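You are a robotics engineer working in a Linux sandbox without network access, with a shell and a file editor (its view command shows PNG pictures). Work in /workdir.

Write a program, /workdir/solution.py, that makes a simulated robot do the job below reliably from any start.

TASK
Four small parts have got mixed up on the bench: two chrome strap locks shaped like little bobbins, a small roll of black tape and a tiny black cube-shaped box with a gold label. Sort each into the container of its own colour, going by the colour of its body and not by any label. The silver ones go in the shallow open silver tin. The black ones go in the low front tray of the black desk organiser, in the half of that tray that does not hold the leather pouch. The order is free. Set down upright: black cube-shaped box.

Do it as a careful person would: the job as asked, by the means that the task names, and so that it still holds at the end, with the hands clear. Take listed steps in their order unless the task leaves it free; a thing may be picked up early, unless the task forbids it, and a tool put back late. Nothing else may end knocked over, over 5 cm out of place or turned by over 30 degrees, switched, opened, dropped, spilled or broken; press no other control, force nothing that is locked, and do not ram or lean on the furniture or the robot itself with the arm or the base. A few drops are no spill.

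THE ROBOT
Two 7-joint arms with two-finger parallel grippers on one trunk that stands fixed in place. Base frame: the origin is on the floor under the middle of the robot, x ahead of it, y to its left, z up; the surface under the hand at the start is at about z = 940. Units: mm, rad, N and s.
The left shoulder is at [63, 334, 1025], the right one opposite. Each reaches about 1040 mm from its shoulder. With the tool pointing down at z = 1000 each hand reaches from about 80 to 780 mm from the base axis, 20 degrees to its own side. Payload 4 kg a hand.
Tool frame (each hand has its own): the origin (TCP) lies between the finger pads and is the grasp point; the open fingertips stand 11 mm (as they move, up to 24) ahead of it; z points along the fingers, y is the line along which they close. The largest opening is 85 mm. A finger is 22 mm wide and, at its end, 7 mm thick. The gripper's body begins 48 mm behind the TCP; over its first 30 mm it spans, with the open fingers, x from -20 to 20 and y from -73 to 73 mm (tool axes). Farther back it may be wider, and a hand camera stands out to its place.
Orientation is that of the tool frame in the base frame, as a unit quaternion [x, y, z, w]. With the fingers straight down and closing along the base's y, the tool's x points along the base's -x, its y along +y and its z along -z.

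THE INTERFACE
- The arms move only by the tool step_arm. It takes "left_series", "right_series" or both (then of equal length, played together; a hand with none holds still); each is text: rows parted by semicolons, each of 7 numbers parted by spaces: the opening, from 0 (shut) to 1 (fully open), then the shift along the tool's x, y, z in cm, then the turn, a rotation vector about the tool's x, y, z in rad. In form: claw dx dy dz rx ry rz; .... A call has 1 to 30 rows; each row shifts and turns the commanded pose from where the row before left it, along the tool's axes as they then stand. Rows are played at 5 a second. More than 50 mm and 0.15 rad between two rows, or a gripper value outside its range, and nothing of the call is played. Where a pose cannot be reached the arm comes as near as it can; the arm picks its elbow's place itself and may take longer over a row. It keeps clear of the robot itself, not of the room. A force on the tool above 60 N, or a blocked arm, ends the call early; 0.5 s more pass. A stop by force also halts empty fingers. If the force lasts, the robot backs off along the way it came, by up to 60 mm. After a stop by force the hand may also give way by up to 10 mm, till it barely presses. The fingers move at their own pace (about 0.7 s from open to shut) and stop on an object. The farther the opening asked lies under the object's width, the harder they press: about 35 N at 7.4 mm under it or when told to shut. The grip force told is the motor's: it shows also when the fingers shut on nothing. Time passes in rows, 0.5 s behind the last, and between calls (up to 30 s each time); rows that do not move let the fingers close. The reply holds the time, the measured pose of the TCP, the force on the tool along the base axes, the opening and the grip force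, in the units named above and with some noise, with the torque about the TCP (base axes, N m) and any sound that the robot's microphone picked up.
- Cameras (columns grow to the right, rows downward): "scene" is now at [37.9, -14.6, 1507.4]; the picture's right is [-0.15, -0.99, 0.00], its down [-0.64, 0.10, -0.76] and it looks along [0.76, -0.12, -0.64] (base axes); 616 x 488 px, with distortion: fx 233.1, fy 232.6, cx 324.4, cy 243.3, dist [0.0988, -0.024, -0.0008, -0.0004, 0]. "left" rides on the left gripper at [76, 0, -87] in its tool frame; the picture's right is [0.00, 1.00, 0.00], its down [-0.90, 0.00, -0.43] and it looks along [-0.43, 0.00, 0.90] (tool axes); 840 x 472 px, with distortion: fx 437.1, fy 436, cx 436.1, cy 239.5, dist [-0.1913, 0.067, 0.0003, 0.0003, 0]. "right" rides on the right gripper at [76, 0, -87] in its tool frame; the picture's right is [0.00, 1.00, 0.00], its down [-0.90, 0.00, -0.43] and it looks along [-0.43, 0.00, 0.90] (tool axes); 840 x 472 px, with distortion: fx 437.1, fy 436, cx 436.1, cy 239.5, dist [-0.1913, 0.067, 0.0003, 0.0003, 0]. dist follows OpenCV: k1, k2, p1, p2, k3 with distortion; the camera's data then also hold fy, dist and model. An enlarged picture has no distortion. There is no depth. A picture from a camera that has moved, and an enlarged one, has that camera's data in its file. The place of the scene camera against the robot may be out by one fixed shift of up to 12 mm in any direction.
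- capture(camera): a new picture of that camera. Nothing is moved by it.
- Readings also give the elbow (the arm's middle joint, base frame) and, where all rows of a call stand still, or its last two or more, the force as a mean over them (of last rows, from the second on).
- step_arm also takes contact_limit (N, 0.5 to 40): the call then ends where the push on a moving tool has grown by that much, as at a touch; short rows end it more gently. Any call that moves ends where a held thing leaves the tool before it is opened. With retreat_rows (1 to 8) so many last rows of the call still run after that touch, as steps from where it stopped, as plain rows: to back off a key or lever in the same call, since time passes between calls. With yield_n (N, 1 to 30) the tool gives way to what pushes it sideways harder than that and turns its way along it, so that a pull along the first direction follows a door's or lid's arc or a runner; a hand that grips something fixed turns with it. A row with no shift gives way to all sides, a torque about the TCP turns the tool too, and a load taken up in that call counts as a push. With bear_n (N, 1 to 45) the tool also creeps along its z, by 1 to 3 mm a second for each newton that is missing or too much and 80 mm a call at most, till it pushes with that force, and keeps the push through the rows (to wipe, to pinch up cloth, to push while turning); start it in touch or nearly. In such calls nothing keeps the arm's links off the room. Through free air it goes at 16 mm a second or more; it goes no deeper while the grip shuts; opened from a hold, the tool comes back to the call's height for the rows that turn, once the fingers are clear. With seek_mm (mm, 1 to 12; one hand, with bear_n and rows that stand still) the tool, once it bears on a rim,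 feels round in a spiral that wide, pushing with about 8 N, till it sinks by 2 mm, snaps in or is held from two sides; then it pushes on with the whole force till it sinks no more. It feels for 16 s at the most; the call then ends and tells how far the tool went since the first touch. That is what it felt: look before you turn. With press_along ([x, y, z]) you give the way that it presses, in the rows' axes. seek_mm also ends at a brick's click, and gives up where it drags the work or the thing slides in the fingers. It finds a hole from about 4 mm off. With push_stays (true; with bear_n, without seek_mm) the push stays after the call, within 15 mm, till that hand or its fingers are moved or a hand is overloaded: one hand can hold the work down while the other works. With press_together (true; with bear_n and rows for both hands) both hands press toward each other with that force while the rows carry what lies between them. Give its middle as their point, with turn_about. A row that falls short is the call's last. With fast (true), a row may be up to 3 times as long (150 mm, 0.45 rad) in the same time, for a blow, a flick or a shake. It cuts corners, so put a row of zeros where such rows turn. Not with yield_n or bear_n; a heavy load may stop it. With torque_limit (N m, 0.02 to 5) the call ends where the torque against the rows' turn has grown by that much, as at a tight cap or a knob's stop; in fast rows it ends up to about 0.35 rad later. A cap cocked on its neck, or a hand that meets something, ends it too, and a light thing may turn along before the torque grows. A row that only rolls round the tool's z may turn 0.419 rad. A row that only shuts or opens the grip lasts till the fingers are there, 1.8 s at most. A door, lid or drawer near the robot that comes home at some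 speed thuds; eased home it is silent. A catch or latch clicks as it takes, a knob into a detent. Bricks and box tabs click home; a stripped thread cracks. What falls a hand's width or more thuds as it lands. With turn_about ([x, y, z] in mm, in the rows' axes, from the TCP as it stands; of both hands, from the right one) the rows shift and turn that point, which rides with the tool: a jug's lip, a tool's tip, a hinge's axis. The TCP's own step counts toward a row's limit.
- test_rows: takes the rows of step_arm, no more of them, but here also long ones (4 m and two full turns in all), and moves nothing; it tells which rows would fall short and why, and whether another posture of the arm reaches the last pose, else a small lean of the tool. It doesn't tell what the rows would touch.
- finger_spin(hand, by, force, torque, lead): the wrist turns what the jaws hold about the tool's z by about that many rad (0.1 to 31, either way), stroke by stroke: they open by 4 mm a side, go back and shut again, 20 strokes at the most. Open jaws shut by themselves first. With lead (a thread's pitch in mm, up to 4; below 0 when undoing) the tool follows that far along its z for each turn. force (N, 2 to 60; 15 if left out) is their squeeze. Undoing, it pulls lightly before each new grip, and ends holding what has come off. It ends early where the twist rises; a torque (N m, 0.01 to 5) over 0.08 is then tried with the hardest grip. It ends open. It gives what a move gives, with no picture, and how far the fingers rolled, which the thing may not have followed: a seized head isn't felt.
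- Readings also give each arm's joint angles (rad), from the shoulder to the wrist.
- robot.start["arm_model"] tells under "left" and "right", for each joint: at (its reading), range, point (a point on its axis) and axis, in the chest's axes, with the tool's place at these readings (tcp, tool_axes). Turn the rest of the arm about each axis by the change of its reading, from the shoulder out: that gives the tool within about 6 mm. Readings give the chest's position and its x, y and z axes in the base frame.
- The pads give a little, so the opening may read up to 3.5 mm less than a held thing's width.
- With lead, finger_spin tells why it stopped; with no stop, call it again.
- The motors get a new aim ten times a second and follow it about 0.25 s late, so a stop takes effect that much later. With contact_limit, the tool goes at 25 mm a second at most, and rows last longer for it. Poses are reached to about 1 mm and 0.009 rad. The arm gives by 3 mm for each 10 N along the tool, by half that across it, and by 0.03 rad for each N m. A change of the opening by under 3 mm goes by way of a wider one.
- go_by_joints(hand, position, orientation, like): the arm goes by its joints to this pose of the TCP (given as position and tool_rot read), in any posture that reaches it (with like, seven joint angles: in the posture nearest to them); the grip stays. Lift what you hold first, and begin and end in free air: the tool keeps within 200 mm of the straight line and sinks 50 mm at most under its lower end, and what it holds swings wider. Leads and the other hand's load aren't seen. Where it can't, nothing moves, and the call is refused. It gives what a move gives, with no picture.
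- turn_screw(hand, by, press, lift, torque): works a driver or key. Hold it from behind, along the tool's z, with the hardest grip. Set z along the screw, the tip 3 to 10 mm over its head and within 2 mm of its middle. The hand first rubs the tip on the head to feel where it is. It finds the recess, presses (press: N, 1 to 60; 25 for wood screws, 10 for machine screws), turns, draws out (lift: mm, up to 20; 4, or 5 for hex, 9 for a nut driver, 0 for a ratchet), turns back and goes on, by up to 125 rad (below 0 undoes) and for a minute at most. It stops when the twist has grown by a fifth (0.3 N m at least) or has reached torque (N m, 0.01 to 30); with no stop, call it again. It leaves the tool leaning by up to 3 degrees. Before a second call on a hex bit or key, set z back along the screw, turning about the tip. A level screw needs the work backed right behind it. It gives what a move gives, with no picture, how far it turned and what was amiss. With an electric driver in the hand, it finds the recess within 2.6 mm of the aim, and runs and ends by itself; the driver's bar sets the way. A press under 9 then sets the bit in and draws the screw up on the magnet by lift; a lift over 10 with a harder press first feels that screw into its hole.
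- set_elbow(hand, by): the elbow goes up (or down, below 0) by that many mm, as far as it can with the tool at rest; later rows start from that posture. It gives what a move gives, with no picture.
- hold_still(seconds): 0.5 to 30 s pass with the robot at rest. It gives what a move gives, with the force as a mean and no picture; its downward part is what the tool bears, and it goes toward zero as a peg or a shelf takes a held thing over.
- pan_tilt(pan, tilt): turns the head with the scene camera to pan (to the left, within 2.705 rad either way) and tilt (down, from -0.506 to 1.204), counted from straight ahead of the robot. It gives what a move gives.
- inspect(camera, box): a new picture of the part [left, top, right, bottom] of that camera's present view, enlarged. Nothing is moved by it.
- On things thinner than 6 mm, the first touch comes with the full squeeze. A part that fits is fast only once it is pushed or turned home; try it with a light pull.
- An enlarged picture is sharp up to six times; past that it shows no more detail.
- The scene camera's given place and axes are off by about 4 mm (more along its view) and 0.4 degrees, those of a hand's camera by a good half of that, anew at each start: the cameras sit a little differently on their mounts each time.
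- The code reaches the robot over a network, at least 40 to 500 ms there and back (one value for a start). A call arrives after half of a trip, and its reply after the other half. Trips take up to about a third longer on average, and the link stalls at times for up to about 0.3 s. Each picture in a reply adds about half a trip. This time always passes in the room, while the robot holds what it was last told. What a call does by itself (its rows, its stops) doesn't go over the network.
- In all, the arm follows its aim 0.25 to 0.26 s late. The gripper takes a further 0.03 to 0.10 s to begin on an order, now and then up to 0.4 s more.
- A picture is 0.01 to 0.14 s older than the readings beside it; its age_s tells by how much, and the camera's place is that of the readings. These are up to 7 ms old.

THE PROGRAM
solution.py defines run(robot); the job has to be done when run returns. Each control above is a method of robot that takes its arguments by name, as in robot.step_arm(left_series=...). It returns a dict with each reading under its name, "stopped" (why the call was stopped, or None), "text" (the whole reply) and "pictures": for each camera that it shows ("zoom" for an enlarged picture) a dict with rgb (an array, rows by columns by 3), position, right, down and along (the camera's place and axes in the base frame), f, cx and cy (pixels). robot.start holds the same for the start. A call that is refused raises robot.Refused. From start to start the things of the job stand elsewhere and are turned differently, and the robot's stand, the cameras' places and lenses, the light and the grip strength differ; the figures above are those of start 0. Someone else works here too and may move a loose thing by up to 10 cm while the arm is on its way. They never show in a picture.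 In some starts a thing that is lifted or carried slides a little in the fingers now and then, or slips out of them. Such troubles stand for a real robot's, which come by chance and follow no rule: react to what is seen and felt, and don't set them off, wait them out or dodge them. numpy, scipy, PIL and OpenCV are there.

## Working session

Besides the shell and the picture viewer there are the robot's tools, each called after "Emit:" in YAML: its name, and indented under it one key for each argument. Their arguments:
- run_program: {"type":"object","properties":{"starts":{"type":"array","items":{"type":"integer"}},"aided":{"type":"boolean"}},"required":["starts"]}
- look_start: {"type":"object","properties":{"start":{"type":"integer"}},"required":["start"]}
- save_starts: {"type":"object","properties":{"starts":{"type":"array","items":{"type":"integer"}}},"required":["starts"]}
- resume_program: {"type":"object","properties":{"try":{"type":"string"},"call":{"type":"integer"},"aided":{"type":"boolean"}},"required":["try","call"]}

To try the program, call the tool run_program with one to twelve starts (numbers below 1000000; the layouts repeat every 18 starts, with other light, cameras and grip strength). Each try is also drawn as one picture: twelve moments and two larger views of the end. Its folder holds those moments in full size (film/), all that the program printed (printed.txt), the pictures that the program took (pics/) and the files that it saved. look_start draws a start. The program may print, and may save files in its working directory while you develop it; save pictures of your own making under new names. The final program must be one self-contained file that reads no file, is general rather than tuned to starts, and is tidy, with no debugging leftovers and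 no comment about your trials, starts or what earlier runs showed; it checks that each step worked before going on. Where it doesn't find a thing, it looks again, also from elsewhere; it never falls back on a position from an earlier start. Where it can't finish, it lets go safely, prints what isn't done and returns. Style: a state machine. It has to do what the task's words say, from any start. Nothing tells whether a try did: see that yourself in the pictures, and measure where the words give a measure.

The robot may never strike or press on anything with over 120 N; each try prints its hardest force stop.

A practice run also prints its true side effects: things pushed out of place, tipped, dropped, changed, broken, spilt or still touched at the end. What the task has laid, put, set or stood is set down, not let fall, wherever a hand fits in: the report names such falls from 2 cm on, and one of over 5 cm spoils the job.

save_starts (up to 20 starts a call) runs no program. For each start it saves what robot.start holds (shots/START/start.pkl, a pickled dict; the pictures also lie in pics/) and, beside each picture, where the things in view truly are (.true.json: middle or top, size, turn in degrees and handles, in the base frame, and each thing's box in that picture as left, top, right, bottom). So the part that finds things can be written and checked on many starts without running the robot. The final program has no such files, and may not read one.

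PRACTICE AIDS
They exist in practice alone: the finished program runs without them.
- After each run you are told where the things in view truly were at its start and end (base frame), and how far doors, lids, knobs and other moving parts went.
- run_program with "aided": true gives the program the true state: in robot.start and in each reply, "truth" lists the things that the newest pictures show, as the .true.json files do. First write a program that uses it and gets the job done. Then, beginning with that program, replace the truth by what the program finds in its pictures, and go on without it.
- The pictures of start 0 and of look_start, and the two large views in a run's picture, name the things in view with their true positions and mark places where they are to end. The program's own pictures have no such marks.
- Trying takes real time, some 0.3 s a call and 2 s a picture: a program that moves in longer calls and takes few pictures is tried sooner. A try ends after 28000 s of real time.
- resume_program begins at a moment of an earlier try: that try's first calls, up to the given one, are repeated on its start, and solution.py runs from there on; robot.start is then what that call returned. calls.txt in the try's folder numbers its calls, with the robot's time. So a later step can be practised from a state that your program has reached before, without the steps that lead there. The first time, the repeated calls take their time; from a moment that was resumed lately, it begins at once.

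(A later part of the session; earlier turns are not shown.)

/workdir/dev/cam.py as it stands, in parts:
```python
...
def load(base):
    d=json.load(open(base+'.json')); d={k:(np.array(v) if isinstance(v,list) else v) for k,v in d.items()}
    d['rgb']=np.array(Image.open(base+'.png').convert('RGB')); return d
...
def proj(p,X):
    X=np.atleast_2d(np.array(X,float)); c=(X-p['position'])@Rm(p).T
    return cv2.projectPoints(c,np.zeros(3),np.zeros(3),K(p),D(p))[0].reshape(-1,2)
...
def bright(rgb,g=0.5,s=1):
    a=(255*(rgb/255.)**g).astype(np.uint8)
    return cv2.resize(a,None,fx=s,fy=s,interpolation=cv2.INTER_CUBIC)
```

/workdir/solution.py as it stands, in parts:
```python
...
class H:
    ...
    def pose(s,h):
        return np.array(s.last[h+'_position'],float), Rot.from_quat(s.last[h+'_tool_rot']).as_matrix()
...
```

Emit:
run_program:
  starts: [0]
  aided: true

```text
start 0: the program ran to its end; ended at 74 s after 51 calls; force stops 0; side effects: none; picture: runs/004_start0/film.png
truly, at the start (base frame, mm): chrome strap lock middle [302.0, -126.0, 952.0], turned -149.0 degrees; pick tin middle [558.0, -22.0, 950.0], turned -1.0 degrees; chrome strap lock middle [427.0, -81.0, 952.0], turned 67.0 degrees; roll of black tape middle [317.0, -263.0, 949.0], turned 43.0 degrees; organiser front tray top [766.0, 260.0, 944.0], turned 0.0 degrees; black shim box middle [470.0, -220.0, 959.0], turned 0.0 degrees; seventh string fine tuner middle [368.0, 138.0, 1011.0], turned to -0.0 degrees (shut -900.0, open 900.0); sixth string fine tuner middle [378.0, 137.0, 1010.0], turned to -0.0 degrees (shut -900.0, open 900.0); fifth string fine tuner middle [389.0, 136.0, 1010.0], turned to -0.0 degrees (shut -900.0, open 900.0); fourth string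 fine tuner middle [399.0, 135.0, 1010.0], turned to -0.0 degrees (shut -900.0, open 900.0); third string fine tuner middle [410.0, 134.0, 1010.0], turned to -0.0 degrees (shut -900.0, open 900.0); second string fine tuner middle [420.0, 132.0, 1010.0], turned to -0.0 degrees (shut -900.0, open 900.0); first string fine tuner middle [431.0, 131.0, 1011.0], turned to -0.0 degrees (shut -900.0, open 900.0); floating bridge middle [401.0, 157.0, 1002.0], turned to 0.0 degrees (shut 0.0, open 11.0); tremolo arm middle [506.0, 172.0, 1040.0], turned to 0.1 degrees (shut 0.0, open -100.0); guitar volume knob middle [485.0, 164.0, 1009.0], turned to 0.0 degrees (shut 0.0, open 300.0)
truly, at the end (base frame, mm): chrome strap lock middle [302.0, -126.0, 952.0], turned -149.0 degrees; pick tin middle [558.0, -22.0, 950.0], turned -1.0 degrees; chrome strap lock middle [427.0, -81.0, 952.0], turned 67.0 degrees; roll of black tape middle [317.0, -263.0, 949.0], turned 43.0 degrees; organiser front tray top [766.0, 260.0, 944.0], turned 0.0 degrees; black shim box middle [470.0, -220.0, 959.0], turned 0.0 degrees; tremolo arm middle [506.0, 172.0, 1040.0], turned to 0.1 degrees (shut 0.0, open -100.0); black shim box lid middle [470.0, -220.0, 981.0], turned 0.0 degrees; guitar volume knob middle [485.0, 164.0, 1009.0], turned to 0.0 degrees (shut 0.0, open 300.0); red lead plug middle [530.0, -308.0, 947.0], turned 0.0 degrees; guitar tone knob middle [519.0, 118.0, 1004.0], turned to 300.0 degrees (shut 0.0, open 300.0); bronze hex key middle [712.0, 334.0, 966.0], turned -128.0 degrees; black cross screwdriver middle [659.0, 335.0, 954.0], turned 78.0 degrees; black pliers middle [695.0, 156.0, 945.0], turned -90.0 degrees; small clear bag middle [714.0, 340.0, 945.0], turned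 0.0 degrees; pliers handle middle [717.0, 148.0, 945.0], turned to -0.0 degrees (shut 0.0, open 25.0)
truly, parts that move: seventh string fine tuner turns from -900 (shut) to 900 (open) degrees: -0 at the start, -0 to -0 on the way, -0 at the end; sixth string fine tuner turns from -900 (shut) to 900 (open) degrees: -0 at the start, -0 to -0 on the way, -0 at the end; fifth string fine tuner turns from -900 (shut) to 900 (open) degrees: -0 at the start, -0 to -0 on the way, -0 at the end; fourth string fine tuner turns from -900 (shut) to 900 (open) degrees: -0 at the start, -0 to -0 on the way, -0 at the end; third string fine tuner turns from -900 (shut) to 900 (open) degrees: -0 at the start, -0 to -0 on the way, -0 at the end; second string fine tuner turns from -900 (shut) to 900 (open) degrees: -0 at the start, -0 to -0 on the way, -0 at the end; first string fine tuner turns from -900 (shut) to 900 (open) degrees: -0 at the start, -0 to -0 on the way, -0 at the end; floating bridge turns from 0 (shut) to 11 (open) degrees: 0 at the start, 0 to 0 on the way, 0 at the end
0.0]}, {'name': 'black cross screwdriver', 'centre': [659.0, 335.0, 954.0], 'size': [161.0, 23.0, 23.0], 'yaw': 78.0, 'tilt': 0, 'foot_top_z': [943.0, 966.0]}, {'name': 'black fret wire case lid', 'centre': [825.0, 449.0, 1029.0], 'size': [40.0, 92.0, 6.0], 'yaw': 0.0, 'tilt': 0, 'foot_top_z': [1026.0, 1032.0]}, {'name': 'black leather pouch', 'centre': [762.0, 453.0, 976.0], 'size': [79.0, 34.0, 66.0], 'yaw': 90.0, 'tilt': 5, 'foot_top_z': [940.0, 1013.0]}, {'name': 'cream string pack', 'centre': [865.0, 440.0, 1056.0], 'size': [108.0, 108.0, 6.0], 'yaw': 90.0, 'tilt': 90, 'foot_top_z': [1002.0, 1110.0]}], 'pictures': {}}
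left to [ 600  250 1150] got [ 602.6  249.3 1148.9] angerr 0.0069 None t 66.3 pics [] [0.073, 0.389, -0.168, 1.08, 0.124, 1.421, 2.925] [217.2, 323.6, 1412.1]
right to [ 400 -330 1000] got [ 397.2 -330.8 1002.4] angerr 0.0045 None t 68.1 pics [] [-1.019, 0.71, -1.705, 1.852, 0.712, 1.442, 2.306] [193.3, -565.1, 1344.4]
right to [ 400 -330  975] got [ 399.6 -330.   974. ] angerr 0.0063 None t 69.1 pics [] [-0.981, 0.744, -1.646, 1.899, 0.752, 1.384, 2.276] [206.3, -569.8, 1339.6]
right to [ 400 -330  955] got [ 402.6 -330.5  963.7] angerr 0.0063 stopped in row 11 (right hand): the force on the tool changed by as much as was asked; the commanded pose now lies on the row's line, as far along as the tool got t 72.2 pics [] [-0.969, 0.756, -1.623, 1.913, 0.773, 1.361, 2.265] [209.1, -569.6, 1334.5]
time: 72.2
left_position: [603.0, 249.5, 1149.2]
left_tool_rot: [-0.001, 0.992, 0.002, 0.13]
left_contact_force: [0.2, -0.2, 0.2]
left_ft_torque: [-0.03, 0.0, 0.01]
left_gripper_width: 0.0
left_gripper_force: 27.1
left_joint angles: [0.075, 0.393, -0.166, 1.073, 0.124, 1.428, 2.916]
left_elbow: [219.1, 323.5, 1414.9]
right_position: [402.6, -330.5, 963.7]
right_tool_rot: [-0.001, 1.0, 0.0, -0.003]
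right_contact_force: [-1.1, 0.6, 0.9]
right_ft_torque: [-0.03, -0.03, 0.0]
right_gripper_width: 0.0
right_gripper_force: 27.4
right_joint angles: [-0.969, 0.756, -1.623, 1.913, 0.773, 1.361, 2.265]
right_elbow: [209.1, -569.6, 1334.5]
right joints allow a turn about the tool's z of: [6.109, -1.222]
chest position: [-0.1, -0.1, 1024.8]
chest axes: [[1.0, 0.0, 0.0], [0.0, 1.0, 0.0], [0.0, 0.0, 1.0]]
head pan, tilt: [-0.155, 0.702]
stopped in row 11 (right hand): the force on the tool changed by a
right to [ 400 -330 1100] got [ 398.6 -326.7 1100.6] angerr 0.0087 None t 74.0 pics [] [-1.033, 0.618, -1.803, 1.595, 0.606, 1.679, 2.396] [173.1, -543.2, 1372.5]
```

```bash
cd /workdir/runs/004_start0; grep -E "^(left|right) to|^[0-9]|truth" printed.txt | cut -c1-700 | grep -v "^{"; grep -o "^{'stopped.\{0,900\}" printed.txt; ls pics | grep png | tr '\n' ' '
```

```text
left to [ 450  120 1200] got [ 449.   119.9 1202.4] angerr 0.003 None t 1.3 pics [] [0.52, 0.34, 0.049, 0.939, -0.017, 1.862, 2.36] [184.2, 266.6, 1422.6]
right to [ 420 -250 1200] got [ 419.8 -252.7 1203. ] angerr 0.002 None t 3.2 pics [] [0.785, 0.162, 0.738, 1.211, -0.112, 1.81, 3.061] [117.9, -286.6, 1436.5]
right to [ 430 -150 1230] got [ 427.4 -156.8 1223.9] angerr 0.1534 None t 7.9 pics [] [-0.349, 1.119, -2.618, 1.323, 1.112, 2.051, 3.054] [408.5, -477.1, 1211.3]
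right to [ 430 -120 1250] got [ 431.2 -118.8 1250.5] angerr 0.0056 None t 9.7 pics [] [-0.255, 1.456, -2.976, 1.583, 1.274, 1.819, 3.063] [456.7, -454.3, 1074.8]
left to [ 450  160 1180] got [ 450.8  162.5 1179.1] angerr 0.0063 None t 11.1 pics [] [0.403, 0.279, 0.005, 1.101, -0.003, 1.759, 2.747] [169.4, 289.7, 1428.7]
1 85.2 12.2 [450.9, 162.1, 1178.9] [0.002, 1.0, 0.0, 0.0]
0.5882352941176471 50.1 14.5 [450.9, 162.1, 1179.0] [0.002, 1.0, 0.0, 0.0]
0 0.1 17.1 [450.9, 162.1, 1179.0] [0.002, 1.0, 0.0, 0.0]
left to [ 450  160 1180] got [ 449.6  158.3 1179.6] angerr 0.0039 None t 21.2 pics [] [0.585, 0.281, 0.262, 1.103, -0.072, 1.766, 1.223] [161.4, 265.1, 1429.3]
1 85.3 23.0 [449.5, 158.5, 1179.6] [-0.706, 0.708, 0.001, 0.001]
0.5882352941176471 50.0 24.9 [449.5, 158.5, 1179.6] [-0.706, 0.708, 0.001, 0.001]
0.3764705882352941 32.1 26.6 [449.5, 158.5, 1179.6] [-0.706, 0.708, 0.001, 0.001]
0.16470588235294117 14.1 28.4 [449.5, 158.5, 1179.6] [-0.706, 0.708, 0.001, 0.001]
right to [ 420 -250 1200] got [ 418.7 -250.8 1199.5] angerr 0.0075 None t 32.5 pics [] [-0.637, 0.529, -1.642, 1.178, 0.564, 1.944, 2.349] [220.0, -462.4, 1391.7]
left to [ 600  250 1150] got [ 599.8  251.1 1150.3] angerr 0.0042 None t 35.9 pics [] [0.194, 0.375, 0.049, 1.087, 0.017, 1.422, 2.99] [214.0, 304.5, 1417.9]
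left to [ 750  250 1080] got [ 748.2  247.8 1080.3] angerr 0.0031 None t 37.5 pics [] [0.14, 0.82, 0.035, 0.532, 0.002, 1.534, 3.021] [366.3, 294.1, 1312.4]
   truth [('chrome strap lock', [302.0, -126.0, 952.0], [18.0, 18.0, 24.0]), ('pick tin', [558.0, -22.0, 950.0], [85.0, 60.0, 20.0]), ('chrome strap lock', [427.0, -81.0, 952.0], [18.0, 18.0, 24.0]), ('roll of black tape', [317.0, -263.0, 949.0], [50.0, 50.0, 18.0]), ('organiser front tray', [766.0, 260.0, 944.0], [56.0, 130.0]), ('black shim box', [470.0, -220.0, 959.0], [32.0, 32.0, 38.0]), ('chrome socket spanner', [825.0, 303.0, 998.0], [115.0, 18.0, 18.0]), ('black desk organiser', [806.0, 343.0, 1053.0], [151.0, 316.0, 227.0]), ('black truss rod key', [764.0, 319.0, 946.0], [183.0, 15.0, 4.0]), ('gold truss rod key', [773.0, 316.0, 946.0], [188.0, 15.0, 4.0]), ('bronze hex key', [712.0
left to [ 760  215 1040] got [ 760.7  214.  1037.9] angerr 0.0069 None t 39.2 pics [] [0.195, 0.867, 0.038, 0.572, 0.021, 1.449, 2.967] [374.2, 272.1, 1299.8]
   truth [('chrome strap lock', [302.0, -126.0, 952.0], [18.0, 18.0, 24.0]), ('pick tin', [558.0, -22.0, 950.0], [85.0, 60.0, 20.0]), ('chrome strap lock', [427.0, -81.0, 952.0], [18.0, 18.0, 24.0]), ('roll of black tape', [317.0, -263.0, 949.0], [50.0, 50.0, 18.0]), ('organiser front tray', [766.0, 260.0, 944.0], [56.0, 130.0]), ('black shim box', [470.0, -220.0, 959.0], [32.0, 32.0, 38.0]), ('chrome socket spanner', [825.0, 303.0, 998.0], [115.0, 18.0, 18.0]), ('pliers handle', [717.0, 148.0, 945.0], None), ('black pliers', [695.0, 156.0, 945.0], [129.0, 35.0, 13.0]), ('gold truss rod key', [773.0, 316.0, 946.0], [188.0, 15.0, 4.0]), ('black truss rod key', [764.0, 319.0, 946.0], [183.0, 1
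left to [760 215 990] got [760. 216. 990.] angerr 0.0046 None t 41.1 pics [] [0.201, 0.846, 0.066, 0.77, -0.012, 1.267, 2.979] [371.2, 273.6, 1303.3]
left to [760 215 960] got [761.  216.8 969.6] angerr 0.0082 stopped in row 15 (left hand): the force on the tool changed by as much as was asked; the commanded pose now lies on the row's line, as far along as the tool got t 44.9 pics [] [0.199, 0.852, 0.059, 0.827, -0.007, 1.201, 2.976] [372.4, 277.2, 1301.0]
left to [ 760  215 1040] got [ 760.5  215.  1039.1] angerr 0.007 None t 46.6 pics [] [0.197, 0.869, 0.054, 0.567, 0.003, 1.456, 2.974] [372.1, 271.4, 1297.1]
left to [ 760  250 1040] got [ 759.5  248.5 1039.9] angerr 0.0066 None t 48.4 pics [] [0.14, 0.833, 0.04, 0.641, 0.0, 1.407, 3.021] [369.6, 289.0, 1308.2]
   truth [('chrome strap lock', [302.0, -126.0, 952.0], [18.0, 18.0, 24.0]), ('pick tin', [558.0, -22.0, 950.0], [85.0, 60.0, 20.0]), ('chrome strap lock', [427.0, -81.0, 952.0], [18.0, 18.0, 24.0]), ('roll of black tape', [317.0, -263.0, 949.0], [50.0, 50.0, 18.0]), ('organiser front tray', [766.0, 260.0, 944.0], [56.0, 130.0]), ('black shim box', [470.0, -220.0, 959.0], [32.0, 32.0, 38.0]), ('chrome socket spanner', [825.0, 302.0, 998.0], [115.0, 18.0, 18.0]), ('black truss rod key', [764.0, 319.0, 946.0], [183.0, 15.0, 4.0]), ('gold truss rod key', [773.0, 317.0, 946.0], [188.0, 15.0, 4.0]), ('black desk organiser', [806.0, 343.0, 1053.0], [151.0, 316.0, 227.0]), ('bronze hex key', [712.0
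left to [760 250 990] got [758.8 251.  990. ] angerr 0.008 None t 50.1 pics [] [0.133, 0.834, 0.026, 0.794, 0.009, 1.26, 3.028] [369.8, 296.1, 1304.7]
left to [760 250 960] got [760.5 249.8 972. ] angerr 0.0045 stopped in row 13 (left hand): the force on the tool changed by as much as was asked; the commanded pose now lies on the row's line, as far along as the tool got t 53.5 pics [] [0.134, 0.841, 0.024, 0.838, 0.012, 1.206, 3.014] [372.6, 293.2, 1303.7]
left to [ 760  250 1040] got [ 760.2  249.7 1040.9] angerr 0.0129 None t 55.2 pics [] [0.134, 0.843, 0.016, 0.614, 0.024, 1.429, 3.025] [372.6, 293.2, 1303.7]
left to [ 760  300 1040] got [ 759.4  300.  1041.9] angerr 0.0072 None t 56.6 pics [] [0.012, 0.824, -0.099, 0.658, 0.087, 1.403, 3.061] [366.3, 332.6, 1313.2]
   truth [('chrome strap lock', [302.0, -126.0, 952.0], [18.0, 18.0, 24.0]), ('pick tin', [558.0, -22.0, 950.0], [85.0, 60.0, 20.0]), ('chrome strap lock', [427.0, -81.0, 952.0], [18.0, 18.0, 24.0]), ('roll of black tape', [317.0, -263.0, 949.0], [50.0, 50.0, 18.0]), ('organiser front tray', [766.0, 260.0, 944.0], [56.0, 130.0]), ('black shim box', [470.0, -220.0, 959.0], [32.0, 32.0, 38.0]), ('chrome socket spanner', [825.0, 302.0, 998.0], [115.0, 18.0, 18.0]), ('black desk organiser', [806.0, 343.0, 1053.0], [151.0, 316.0, 227.0]), ('black truss rod key', [765.0, 318.0, 946.0], [183.0, 15.0, 4.0]), ('bronze hex key', [712.0, 334.0, 966.0], [90.0, 20.0, 4.0]), ('gold truss rod key', [773.0,
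left to [760 300 990] got [761.6 299.7 988.8] angerr 0.0063 None t 59.0 pics [] [0.01, 0.829, -0.103, 0.815, 0.103, 1.241, 3.047] [368.0, 331.2, 1308.9]
left to [760 300 960] got [759.8 301.2 971. ] angerr 0.0057 stopped in row 12 (left hand): the force on the tool changed by as much as was asked; the commanded pose now lies on the row's line, as far along as the tool got t 62.4 pics [] [0.005, 0.829, -0.106, 0.873, 0.106, 1.183, 3.044] [367.1, 333.3, 1311.4]
left to [ 760  300 1040] got [ 759.9  302.7 1041.8] angerr 0.009 None t 64.2 pics [] [0.0, 0.827, -0.124, 0.651, 0.103, 1.408, 3.07] [367.9, 334.8, 1311.1]
left to [ 600  250 1150] got [ 602.6  249.3 1148.9] angerr 0.0069 None t 66.3 pics [] [0.073, 0.389, -0.168, 1.08, 0.124, 1.421, 2.925] [217.2, 323.6, 1412.1]
right to [ 400 -330 1000] got [ 397.2 -330.8 1002.4] angerr 0.0045 None t 68.1 pics [] [-1.019, 0.71, -1.705, 1.852, 0.712, 1.442, 2.306] [193.3, -565.1, 1344.4]
right to [ 400 -330  975] got [ 399.6 -330.   974. ] angerr 0.0063 None t 69.1 pics [] [-0.981, 0.744, -1.646, 1.899, 0.752, 1.384, 2.276] [206.3, -569.8, 1339.6]
right to [ 400 -330  955] got [ 402.6 -330.5  963.7] angerr 0.0063 stopped in row 11 (right hand): the force on the tool changed by as much as was asked; the commanded pose now lies on the row's line, as far along as the tool got t 72.2 pics [] [-0.969, 0.756, -1.623, 1.913, 0.773, 1.361, 2.265] [209.1, -569.6, 1334.5]
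right to [ 400 -330 1100] got [ 398.6 -326.7 1100.6] angerr 0.0087 None t 74.0 pics [] [-1.033, 0.618, -1.803, 1.595, 0.606, 1.679, 2.396] [173.1, -543.2, 1372.5]
{'stopped': None, 'text': 'left hand would fall short: row 1, 2, 3 (row 1: joint 7 at its end (1 is at the shoulder); short by 65.0 mm and 0.0 rad; no clear posture reaches the last pose from here)', 'left hand would fall short': 'row 1, 2, 3 (row 1: joint 7 at its end (1 is at the shoulder); short by 65.0 mm and 0.0 rad; no clear posture reaches the last pose from here)', 'truth': [{'name': 'chrome strap lock', 'centre': [302.0, -126.0, 952.0], 'size': [18.0, 18.0, 24.0], 'yaw': -149.0, 'tilt': 0, 'foot_top_z': [940.0, 964.0]}, {'name': 'pick tin', 'centre': [558.0, -22.0, 950.0], 'size': [85.0, 60.0, 20.0], 'yaw': -1.0, 'tilt': 0, 'foot_top_z': [940.0, 960.0]}, {'name': 'chrome strap lock', 'centre': [427.0, -81.0, 952.0], 'size': [18.0, 18.0, 24.0], 'yaw': 67.0, 'tilt': 0, 'foot_top_z': [940.0, 964.0]}, {'name': 'roll of black tape', 'centre': [317.0, -263.0, 949.0], 'size': [50.0, 50.0, 18.0]
000_left.png 000_right.png 000_scene.png 008_right.png 009_left.png 012_right.png 013_left.png 015_right.png 016_left.png 020_right.png 022_right.png 025_right.png 027_right.png 032_left.png 035_left.png 039_left.png 042_left.png 046_left.png 050_left.png 054_left.png 
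```

```bash
cd /workdir/dev; python3 -c "
from cam import *
P=[bright(load('../runs/004_start0/pics/'+n)['rgb'],.6) for n in ['012_right','022_right','032_left','042_left']]
Image.fromarray(np.vstack([np.hstack(P[:2]),np.hstack(P[2:])])).save('/tmp/a.png')
"; grep -E "truth" ../runs/004_start0/printed.txt | head -1 | cut -c300-1500
```

```text
, 260.0, 944.0], [56.0, 130.0]), ('black shim box', [470.0, -220.0, 959.0], [32.0, 32.0, 38.0]), ('chrome socket spanner', [825.0, 303.0, 998.0], [115.0, 18.0, 18.0]), ('black desk organiser', [806.0, 343.0, 1053.0], [151.0, 316.0, 227.0]), ('black truss rod key', [764.0, 319.0, 946.0], [183.0, 15.0, 4.0]), ('gold truss rod key', [773.0, 316.0, 946.0], [188.0, 15.0, 4.0]), ('bronze hex key', [712.0, 334.0, 966.0], [90.0, 20.0, 4.0]), ('black fret polishing stick', [824.0, 388.0, 1030.0], [176.0, 26.0, 16.0]), ('small clear bag', [714.0, 340.0, 945.0], [28.0, 38.0, 10.0]), ('pliers handle', [717.0, 148.0, 945.0], None), ('black pliers', [695.0, 156.0, 945.0], [129.0, 35.0, 13.0]), ('black cross screwdriver', [659.0, 335.0, 954.0], [161.0, 23.0, 23.0])]
```

View /tmp/a.png

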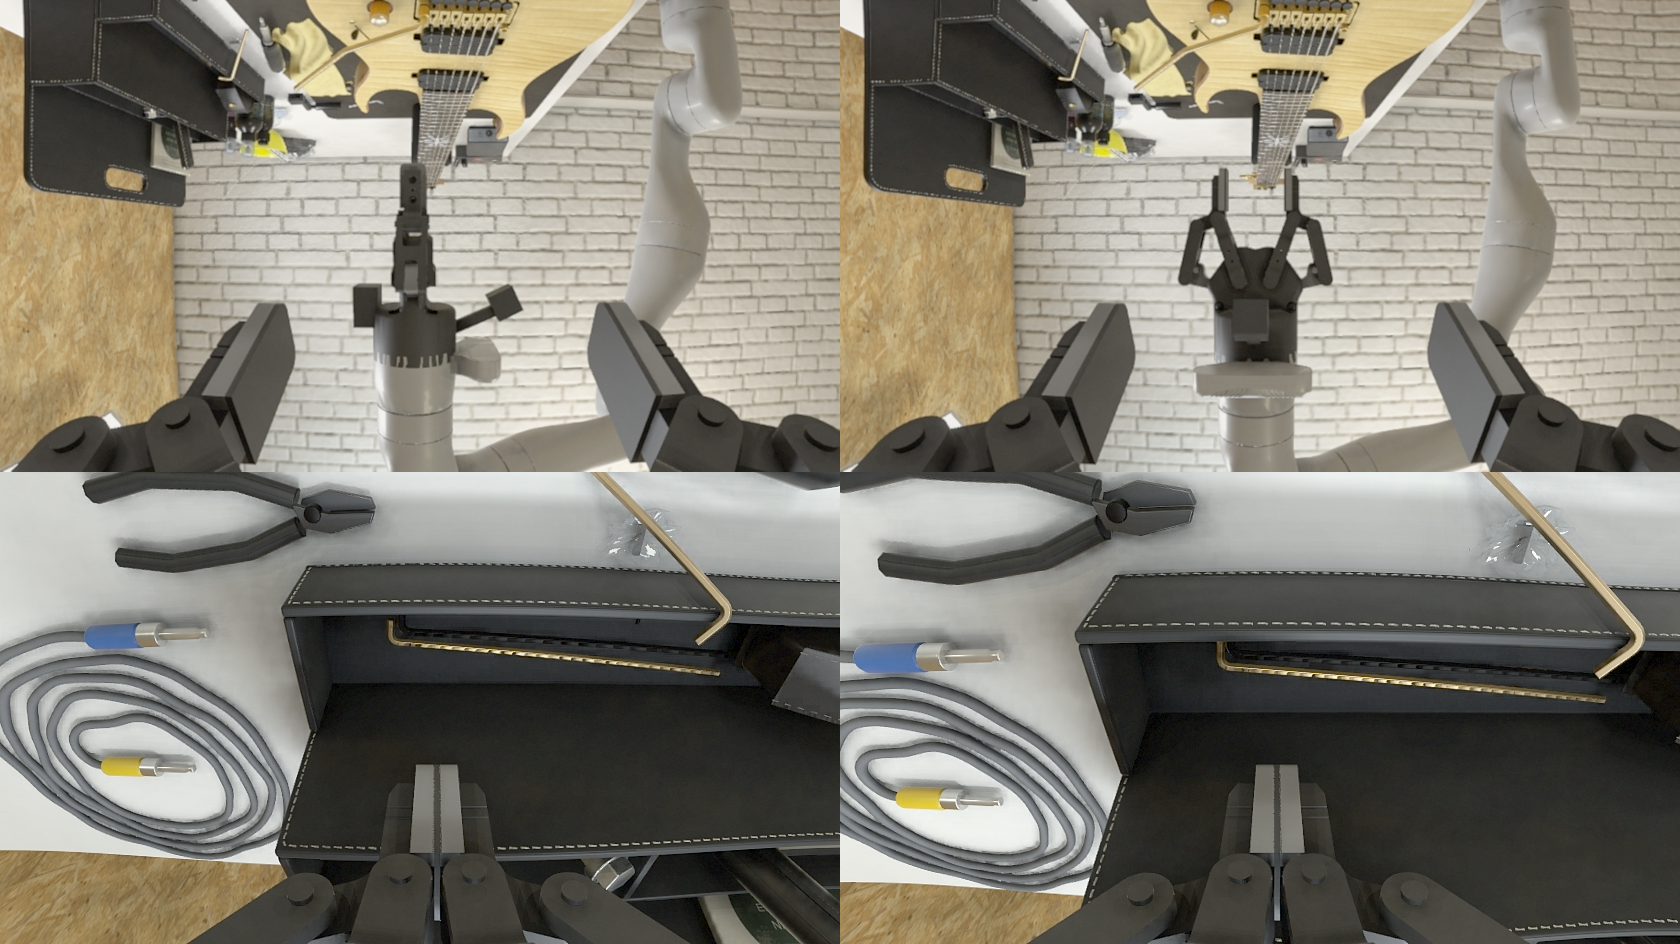

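```bash
cd /workdir/dev; cat > m1.py <<'E'
from cam import *
from scipy.spatial.transform import Rotation as Rot
def ortho(p,origin,ex,ey,rng,s):
    u,v=np.meshgrid(np.arange(rng[0],rng[1],1/s),np.arange(rng[2],rng[3],1/s))
    X=origin+u[...,None]*ex+v[...,None]*ey
    m=proj(p,X.reshape(-1,3)).reshape(*u.shape,2).astype(np.float32)
    im=cv2.remap(bright(p['rgb'],.55),m[...,0],m[...,1],cv2.INTER_CUBIC)
    for a in range(int(np.ceil(rng[0]/20))*20,rng[1],20):
        x=int((a-rng[0])*s); im[::3,x]=(255,0,0); cv2.putText(im,str(a),(x+1,10),0,.35,(255,0,0))
    for a in range(int(np.ceil(rng[2]/20))*20,rng[3],20):
        y=int((a-rng[2])*s); im[y,::3]=(255,0,0); cv2.putText(im,str(a),(0,y+10),0,.35,(255,0,0))
    return im
if __name__=='__main__':
    a=load('../runs/004_start0/pics/012_right'); b=load('../runs/004_start0/pics/022_right')
    A=ortho(a,np.array([450.9,162.1,1179]),np.array([-1,0,0.]),np.array([0,0,-1.]),(-80,120,-200,30),3)
    B=ortho(b,np.array([449.5,158.5,1179.6]),np.array([-1,0,0.]),np.array([0,0,-1.]),(-90,90,-200,30),3)
    c=load('../runs/004_start0/pics/042_left'); print(c['position'])
    C=ortho(c,np.array([0,0,946.]),np.array([0,1,0.]),np.array([1,0,0.]),(170,455,720,810),4)
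    Image.fromarray(np.vstack([np.hstack([A,B]),C])).save('/tmp/a.png')
E
python3 m1.py
```

```text
[ 663.8  248.  1104.7]
```

View /tmp/a.png

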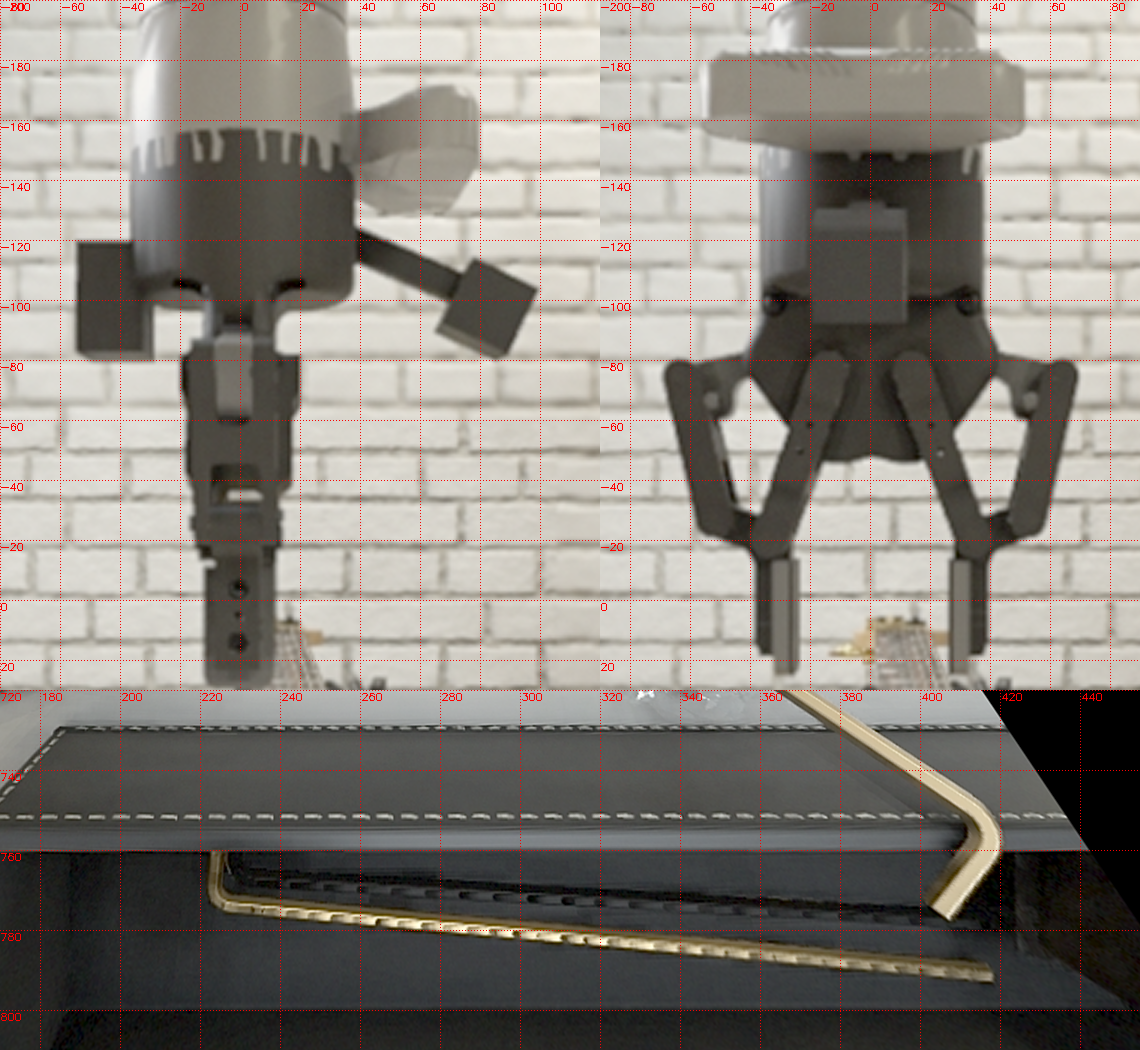

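```bash
cd /workdir; df -h . | tail -1; cat > dev/arm0.py <<'E'
import json
from collections import namedtuple
import numpy as np
from scipy.spatial.transform import Rotation

BENCH = 940.0
UP = np.array([0., 0., 1.])
rad = np.radians

def wrap(a, period=2*np.pi):
    return (a + period/2) % period - period/2

class Pose(namedtuple('Pose', 'at yaw lean')):
    @property
    def axes(self):
        c, s, cl, sl = np.cos(self.yaw), np.sin(self.yaw), np.cos(self.lean), np.sin(self.lean)
        return np.array([[-c*cl, -s, c*sl], [-s*cl, c, s*sl], [-sl, 0, -cl]])
    def raised(self, mm): return self._replace(at=self.at + UP*mm)
    def backed(self, mm): return self._replace(at=self.at - self.axes[:, 2]*mm)

def P(x, y, z, yaw=0, lean=0): return Pose(np.array([x, y, z], float), rad(yaw), rad(lean))

def tip_ahead(opening):
    return np.sqrt(57.15**2 - (opening/2 - 5.4)**2) - 32.4

class Arm:
    def __init__(s, robot, side):
        s.robot, s.side = robot, side
        s.sign = 1 if side == 'left' else -1
        m = robot.start['arm_model'][side]; pts = np.array(m['point'])
        s.shoulder = pts[1] + robot.start['chest position']
        s.upper, s.fore, s.hand = (np.linalg.norm(a-b) for a, b in ((pts[3], pts[1]), (pts[5], pts[3]), (np.array(m['tcp']), pts[5])))
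        s.opening = 85.; s.pose = Pose(None, 0., 0.)
        s.read(robot.start)
    def read(s, r):
        s.reply = r
        s.axes = Rotation.from_quat(r[s.side+'_tool_rot']).as_matrix()
        yaw = np.arctan2(-s.axes[0, 1], s.axes[1, 1])
        s.pose = Pose(np.array(r[s.side+'_position'], float), s.pose.yaw + wrap(yaw - s.pose.yaw), np.arctan2(-s.axes[2, 0], -s.axes[2, 2]))
        s.width = r[s.side+'_gripper_width']; s.squeeze = r[s.side+'_gripper_force']
        s.force = np.array(r[s.side+'_contact_force'])
        return r['stopped']
    def posture(s, pose):
        ax = pose.axes; d = pose.at - s.hand*ax[:, 2] - s.shoulder; r = np.linalg.norm(d); u = d/r
        a = np.arccos(np.clip((s.upper**2 + r*r - s.fore**2)/(2*s.upper*r), -1, 1))
        up = UP - u*u[2]; up /= np.linalg.norm(up)
        f = d - s.upper*(np.cos(a)*u + np.sin(a)*up); f /= np.linalg.norm(f)
        hinge = np.cross(f, ax[:, 2])
        tw = np.arctan2(np.cross(ax[:, 1], hinge) @ ax[:, 2], ax[:, 1] @ hinge)
        rough = pose.yaw - np.arctan2(d[1], d[0])
        return r, np.hypot(d[0], d[1]), np.arccos(f @ ax[:, 2]), s.sign*(rough + wrap(tw - rough))
    def reaches(s, pose, twist=10):
        r, out, bend, tw = s.posture(pose)
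        return 275 < r < 727 and out > 110 and bend < 2.0 and rad(twist) < tw < rad(330)
    def rows(s, poses, step, turn=0.14):
        at, axes, prev, out = s.pose.at, s.axes, s.pose, []
        for goal in poses:
            n = int(max(1, np.ceil(np.linalg.norm(goal.at-prev.at)/step), np.ceil(np.hypot(goal.yaw-prev.yaw, goal.lean-prev.lean)/turn)))
            for k in np.arange(1, n+1)/n:
                p = Pose(*(a + (b-a)*k for a, b in zip(prev, goal)))
                out.append((p, [s.opening/85, *(axes.T @ (p.at-at)/10), *Rotation.from_matrix(axes.T @ p.axes).as_rotvec()]))
                at, axes = p.at, p.axes
            prev = goal
        return out
    def series(s, rows): return {s.side+'_series': '; '.join(' '.join(f'{v:.5f}' for v in r) for _, r in rows)}
    def move(s, *poses, step=45, turn=.13, **kw):
        rows = s.rows(poses, step, turn)
        for i in range(0, len(rows), 30):
            part = rows[i:i+30]
            r = s.robot.step_arm(**s.series(part), **kw)
            if not r['stopped']: s.pose = part[-1][0]
            if s.read(r): break
        print(f"   {s.side} t={r['time']} goal {np.round(poses[-1].at,1)} y{np.degrees(poses[-1].yaw):.0f} l{np.degrees(poses[-1].lean):.0f} err {np.round(s.pose.at-poses[-1].at,1)} ang {np.degrees(np.linalg.norm(Rotation.from_matrix(s.axes.T@poses[-1].axes).as_rotvec())):.1f} w {s.width} g {s.squeeze} F {s.force} q {np.round(r[s.side+'_joint angles'],2)} elb {r[s.side+'_elbow'][2]} {r['stopped'] or ''}")
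        return r['stopped']
    def test(s, *poses):
        r = s.robot.test_rows(**s.series(s.rows(poses, 400, 0.8)))
        return r['text']
    def grip(s, opening):
        s.opening = float(np.clip(opening, 0, 85))
        r = s.robot.step_arm(**{s.side+'_series': f'{s.opening/85:.4f} 0 0 0 0 0 0'})
        s.read(r); print(f"   {s.side} t={r['time']} grip {opening} w {s.width} g {s.squeeze} F {s.force} {r['stopped'] or ''}")
E
cat > dev/proto.py <<'E'
LOG=[]
def run(robot):
    try: run2(robot)
    finally: json.dump(LOG,open('truthlog.json','w'))
def run2(robot):
    L,R=Arm(robot,'left'),Arm(robot,'right')
    def snap(a,tag):
        r=robot.capture(camera=a.side if a else 'scene'); LOG.append(dict(tag=tag,truth=r['truth'],pose=a and [list(a.pose.at),a.pose.yaw,a.pose.lean,a.width])); return r['truth']
    def get(name,a=None):
        T=(a or L).reply['truth']; return [t for t in T if t['name']==name]
    def fresh(a): a.read(robot.hold_still(seconds=.5))
    L.move(P(480,330,1220,15,15)); snap(L,'org_far')
    for k,p in enumerate([P(250,-230,1170,0,0),P(400,-230,1200,0,0),P(540,-150,1200,0,5),P(640,-200,1170,0,15)]):
        R.move(p); snap(R,f'survey{k}')
    def grasp_pose(c,tipz,width,yaw,lean,fwd=0):
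        p=Pose(np.array([c[0],c[1],tipz+11*np.sin(abs(lean))]),yaw,lean)
        return p._replace(at=p.at+fwd*np.array([np.cos(yaw),np.sin(yaw),0])).backed(tip_ahead(width))
    def pick(a,name,idx,tipz,width,yaw,lean,fwd=0,opening=None):
        for k in range(3):
            t=get(name,a)[idx]; g=grasp_pose(t['centre'],tipz,width,yaw,lean,fwd)
            a.opening=opening
            hover=g.backed(75)
            a.move(a.pose._replace(at=np.r_[a.pose.at[:2],max(a.pose.at[2],1080)]),hover.backed(30),hover); snap(a,'hover '+name)
            t2=get(name,a)[idx]
            if np.linalg.norm(np.subtract(t2['centre'],t['centre']))>3: print('MOVED',t,t2); continue
            a.move(g.backed(32),step=20)
            t2=get(name,a)[idx]
            if np.linalg.norm(np.subtract(t2['centre'],t['centre']))>3: print('MOVED LATE',t,t2); a.move(hover); continue
            a.move(g,step=5,contact_limit=6)
            t2=get(name,a)[idx]
            if np.linalg.norm(np.subtract(t2['centre'],t['centre']))>3: print('MOVED VERY LATE',t,t2); a.move(hover); continue
            a.grip(max(0,width-10)); print('   held',get(name,a)[idx])
            st=a.move(g.backed(15),g.backed(15).raised(30),step=15); snap(a,'held '+name); print('   lifted',get(name,a)[idx])
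            if st: print('SLIP'); snap(None,'slip'); fresh(a); print(get(name,a)[idx]); return None
            return g
    for idx in (0,1):
        name='chrome strap lock'
        t=get(name,R)[idx]; tin=get('pick tin',R)[0]
        best=None
        for lean in rad([0,8,16,24]):
            ty=rad(tin['yaw']); spot=np.array(tin['centre'][:2])+(17 if idx else -17)*np.array([np.cos(ty),np.sin(ty)])
            pl=[y for y in rad(np.arange(45,-300,-15)) if all(R.reaches(q) for g in [grasp_pose(spot,952,11,y,lean)] for q in (g,g.raised(50)))]
            pk=[y for y in rad(np.arange(45,-300,-15)) if all(R.reaches(q) for g in [grasp_pose(t['centre'],949,11,y,lean)] for q in (g,g.backed(75),g.raised(50)))]
            if pl and pk: best=(lean,pk[0],pl[0]); break
        lean,y1,y2=best; print('PLAN lock',np.degrees(best))
        g=pick(R,name,idx,949,11,y1,lean,opening=40)
        if g is None: continue
        for k in range(2):
            tin=get('pick tin',R)[0]; ty=rad(tin['yaw']); spot=np.array(tin['centre'][:2])+(17 if idx else -17)*np.array([np.cos(ty),np.sin(ty)])
            d=grasp_pose(spot,951,11,y2,lean)
            st=R.move(R.pose._replace(at=np.r_[R.pose.at[:2],d.at[2]+50]),d.raised(50),step=30); snap(R,'tin')
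            if st or np.linalg.norm(np.subtract(get('pick tin',R)[0]['centre'],tin['centre']))<3: break
            print('TIN MOVED')
        if st: print('SLIP'); snap(None,'slip'); fresh(R); print(get(name,R)[idx]); continue
        print('   carried',get(name,R)[idx])
        R.move(d.raised(15),step=15); R.move(d.raised(-6),step=2,contact_limit=3); print('   down',get(name,R)[idx])
        R.grip(24); R.move(R.pose.raised(30),d.backed(85),step=20); R.grip(85); snap(R,'tin after'); print('   placed',get(name,R)[idx],get('pick tin',R))
    R.move(R.pose._replace(at=np.r_[R.pose.at[:2]-[40,0],1100]),P(400,-400,1150,-30,0),P(250,-680,1150,-85,0))
    tray=np.array(get('organiser front tray',R)[0]['top']) if get('organiser front tray',R) else None
    if tray is None: tray=np.array([t for t in LOG[0]['truth'] if t['name']=='organiser front tray'][0]['top'])
    L.move(P(tray[0]-70,tray[1]+20,1100,0,15)); snap(L,'org_near')
    for name,spot,tip,width,leans,fwd,op in (('roll of black tape',tray[:2]+[0,26],4,50,[14,16,18,20],3,76),('black shim box',tray[:2]+[-2,-25],20,32,[18,22,26,30],0,58)):
        t=get(name,L)[0]; best=None
        for lean in rad(leans):
            d=grasp_pose(spot,948+tip,width,0,lean,fwd)
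            if not all(L.reaches(q,-8) for q in (d,d.raised(50))): continue
            ys=rad([0,-15,-30,-45,15,30,45,-60]) if width==50 else rad([wrap(t['yaw'],90)])
            pk=[y for y in ys if all(L.reaches(q) for g in [grasp_pose(t['centre'],940+tip,width,y,lean,fwd)] for q in (g,g.backed(75)))]
            if pk: best=(lean,pk[0]); break
        if best is None: print('NO PLAN',name); continue
        lean,y1=best; print('PLAN',name,np.degrees(best))
        g=grasp_pose(t['centre'],940+tip,width,y1,lean,fwd)
        L.move(P(tray[0]-200,tray[1]-150,1130,0,15)); print(L.test(g.backed(105),g))
        g=pick(L,name,0,940+tip,width,y1,lean,fwd,op)
        if g is None: continue
        z=d.at[2]+50
        st=L.move(Pose(np.array([tray[0]-330,tray[1]-370,z]),0,lean) if g.at[0]<tray[0]-330 else L.pose,Pose(np.array([tray[0]-130,tray[1]-250,z]),0,lean),Pose(np.array([tray[0]-60,tray[1]-100,z]),0,lean),Pose(np.array([tray[0]-60,spot[1],z]),0,lean),step=30)
        snap(L,'before tray')
        st=st or L.move(d.raised(50),step=15)
        if st: print('SLIP'); snap(None,'slip'); fresh(L); print(get(name,L)); L.move(L.pose.raised(50)); continue
        snap(L,'over tray'); print('   carried',get(name,L))
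        L.move(d.raised(50)); L.move(d.raised(12),step=5,contact_limit=5); L.move(d.raised(-6),step=2,contact_limit=3); print('   down',get(name,L))
        L.grip(width+8); L.move(L.pose.raised(25),d.raised(50),d.raised(50).backed(40),step=15); L.grip(85); snap(L,'tray after'); print('   placed',get(name,L))
    L.move(P(tray[0]-200,tray[1],1150,15,15))
E
cat dev/arm0.py dev/proto.py > solution.py
```

```text
/dev/vda        252G  1.5G   80G   2% /
```

Emit:
run_program:
  starts: [0]
  aided: true

```text
start 0: the program ran to its end; ended at 135 s after 84 calls; force stops 0; side effects: none; picture: runs/005_start0/film.png
truly, at the start (base frame, mm): chrome strap lock middle [302.0, -126.0, 952.0], turned -149.0 degrees; pick tin middle [558.0, -22.0, 950.0], turned -1.0 degrees; chrome strap lock middle [427.0, -81.0, 952.0], turned 67.0 degrees; roll of black tape middle [317.0, -263.0, 949.0], turned 43.0 degrees; organiser front tray top [766.0, 260.0, 944.0], turned 0.0 degrees; black shim box middle [470.0, -220.0, 959.0], turned 0.0 degrees; seventh string fine tuner middle [368.0, 138.0, 1011.0], turned to -0.0 degrees (shut -900.0, open 900.0); sixth string fine tuner middle [378.0, 137.0, 1010.0], turned to -0.0 degrees (shut -900.0, open 900.0); fifth string fine tuner middle [389.0, 136.0, 1010.0], turned to -0.0 degrees (shut -900.0, open 900.0); fourth string fine tuner middle [399.0, 135.0, 1010.0], turned to -0.0 degrees (shut -900.0, open 900.0); third string fine tuner middle [410.0, 134.0, 1010.0], turned to -0.0 degrees (shut -900.0, open 900.0); second string fine tuner middle [420.0, 132.0, 1010.0], turned to -0.0 degrees (shut -900.0, open 900.0); first string fine tuner middle [431.0, 131.0, 1011.0], turned to -0.0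 degrees (shut -900.0, open 900.0); floating bridge middle [401.0, 157.0, 1002.0], turned to 0.0 degrees (shut 0.0, open 11.0); tremolo arm middle [506.0, 172.0, 1040.0], turned to 0.1 degrees (shut 0.0, open -100.0); guitar volume knob middle [485.0, 164.0, 1009.0], turned to 0.0 degrees (shut 0.0, open 300.0)
truly, at the end (base frame, mm): chrome strap lock middle [540.0, -19.0, 956.0], turned -163.0 degrees; pick tin middle [558.0, -22.0, 950.0], turned -1.0 degrees; chrome strap lock middle [575.0, -22.0, 956.0], turned 66.0 degrees; roll of black tape middle [767.0, 286.0, 957.0], turned 44.0 degrees; organiser front tray top [766.0, 260.0, 944.0], turned 0.0 degrees; black shim box middle [764.0, 235.0, 967.0], turned 0.0 degrees; tremolo arm middle [506.0, 172.0, 1040.0], turned to 0.1 degrees (shut 0.0, open -100.0); guitar volume knob middle [485.0, 164.0, 1009.0], turned to 0.0 degrees (shut 0.0, open 300.0); guitar tone knob middle [519.0, 118.0, 1004.0], turned to 300.0 degrees (shut 0.0, open 300.0); electric guitar middle [427.0, 546.0, 1024.0], turned -4.0 degrees; black cross screwdriver middle [659.0, 335.0, 954.0], turned 78.0 degrees; bronze hex key middle [712.0, 334.0, 966.0], turned -128.0 degrees; floating bridge middle [401.0, 157.0, 1002.0], turned to 0.0 degrees (shut 0.0, open 11.0); black shim box lid middle [764.0, 235.0, 989.0], turned 0.0 degrees; black pliers middle [695.0, 156.0, 945.0], turned -90.0 degrees; small clear bag middle [714.0, 340.0, 945.0], turned 0.0 degrees
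truly, parts that move: seventh string fine tuner turns from -900 (shut) to 900 (open) degrees: -0 at the start, -0 to -0 on the way, -0 at the end; sixth string fine tuner turns from -900 (shut) to 900 (open) degrees: -0 at the start, -0 to -0 on the way, -0 at the end; fifth string fine tuner turns from -900 (shut) to 900 (open) degrees: -0 at the start, -0 to -0 on the way, -0 at the end; fourth string fine tuner turns from -900 (shut) to 900 (open) degrees: -0 at the start, -0 to -0 on the way, -0 at the end; third string fine tuner turns from -900 (shut) to 900 (open) degrees: -0 at the start, -0 to -0 on the way, -0 at the end; second string fine tuner turns from -900 (shut) to 900 (open) degrees: -0 at the start, -0 to -0 on the way, -0 at the end; first string fine tuner turns from -900 (shut) to 900 (open) degrees: -0 at the start, -0 to -0 on the way, -0 at the end; floating bridge turns from 0 (shut) to 11 (open) degrees: 0 at the start, 0 to 0 on the way, 0 at the end
    0.86 -0.17  0.79  0.42  1.37  1.98] elb 1301.7 
   left t=112.0 grip 22 w 32.0 g 31.1 F [ 0.1 -0.8 -0.3] 
   held {'name': 'black shim box', 'centre': [470.0, -219.0, 959.0], 'size': [32.0, 32.0, 38.0], 'yaw': 0.0, 'tilt': 0, 'foot_top_z': [940.0, 978.0]}
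   left t=113.5 goal [ 458.  -220.  1030.3] y0 l18 err [ 1.1  0.5 -0.1] ang 0.2 w 32.0 g 30.2 F [ 0.9 -0.2 -0.3] q [ 1.01  0.85 -0.17  0.67  0.41  1.49  2.02] elb 1305.5 
   lifted {'name': 'black shim box', 'centre': [467.0, -220.0, 1003.0], 'size': [32.0, 32.0, 38.0], 'yaw': 0.0, 'tilt': 0, 'foot_top_z': [984.0, 1021.0]}
   left t=118.8 goal [ 706.  235. 1044.] y0 l18 err [-3.2  0.2  2.4] ang 0.1 w 32.0 g 30.6 F [ 1.1 -1.1 -0.4] q [ 0.06  0.63 -0.23  1.04  0.22  1.18  2.86] elb 1368.4 
   left t=120.9 goal [ 756.7  235.  1044. ] y0 l18 err [ 1.2 -1.  -0.3] ang 0.2 w 32.0 g 30.7 F [ 0.6 -0.6 -0.4] q [ 0.08  0.79 -0.22  0.74  0.24  1.31  2.9 ] elb 1320.7 
   carried [{'name': 'black shim box', 'centre': [766.0, 234.0, 1016.0], 'size': [32.0, 32.0, 38.0], 'yaw': 0.0, 'tilt': 0, 'foot_top_z': [997.0, 1035.0]}]
   left t=122.4 goal [ 756.7  235.  1044. ] y0 l18 err [0.3 0.4 1.5] ang 0.2 w 32.0 g 30.6 F [-0.7 -0.1 -0.3] q [ 0.08  0.78 -0.23  0.75  0.24  1.31  2.9 ] elb 1323.6 
   left t=124.8 goal [ 756.7  235.  1006. ] y0 l18 err [-0.4  0.1 -2.1] ang 0.3 w 32.0 g 30.9 F [ 0.   0.5 -0.2] q [ 0.06  0.79 -0.23  0.88  0.24  1.18  2.88] elb 1321.2 
   left t=126.9 goal [756.7 235.  988. ] y0 l18 err [-0.9 -0.3  7.1] ang 0.5 w 32.0 g 30.7 F [-0.2  0.4  0.5] q [ 0.07  0.8  -0.23  0.88  0.25  1.18  2.88] elb 1321.4 stopped in row 7 (left hand): the force on the tool changed by as much as was asked; the commanded pose now lies on the row's line, as far along as the tool got
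   down [{'name': 'black shim box', 'centre': [764.0, 235.0, 967.0], 'size': [32.0, 32.0, 38.0], 'yaw': 0.0, 'tilt': 1, 'foot_top_z': [948.0, 986.0]}]
   left t=128.2 grip 40 w 40.0 g 0.1 F [0.  0.1 0.1] 
   left t=130.4 goal [ 744.3  235.  1082. ] y0 l18 err [ 1.  -1.2  0.4] ang 0.3 w 40.0 g 0.1 F [-0.1 -0.5 -0.4] q [ 0.08  0.76 -0.24  0.68  0.24  1.4   2.91] elb 1330.4 
   left t=132.2 grip 85 w 85.3 g 0.0 F [ 0.4  0.5 -0.8] 
   placed [{'name': 'black shim box', 'centre': [764.0, 235.0, 967.0], 'size': [32.0, 32.0, 38.0], 'yaw': 0.0, 'tilt': 0, 'foot_top_z': [948.0, 986.0]}]
   left t=135.3 goal [ 566.  260. 1150.] y15 l15 err [-0.3  2.2 -2.8] ang 0.4 w 85.3 g 0.1 F [ 0.7  0.  -1.2] q [ 0.05  0.31 -0.23  1.21  0.2   1.4   2.61] elb 1427.4
```

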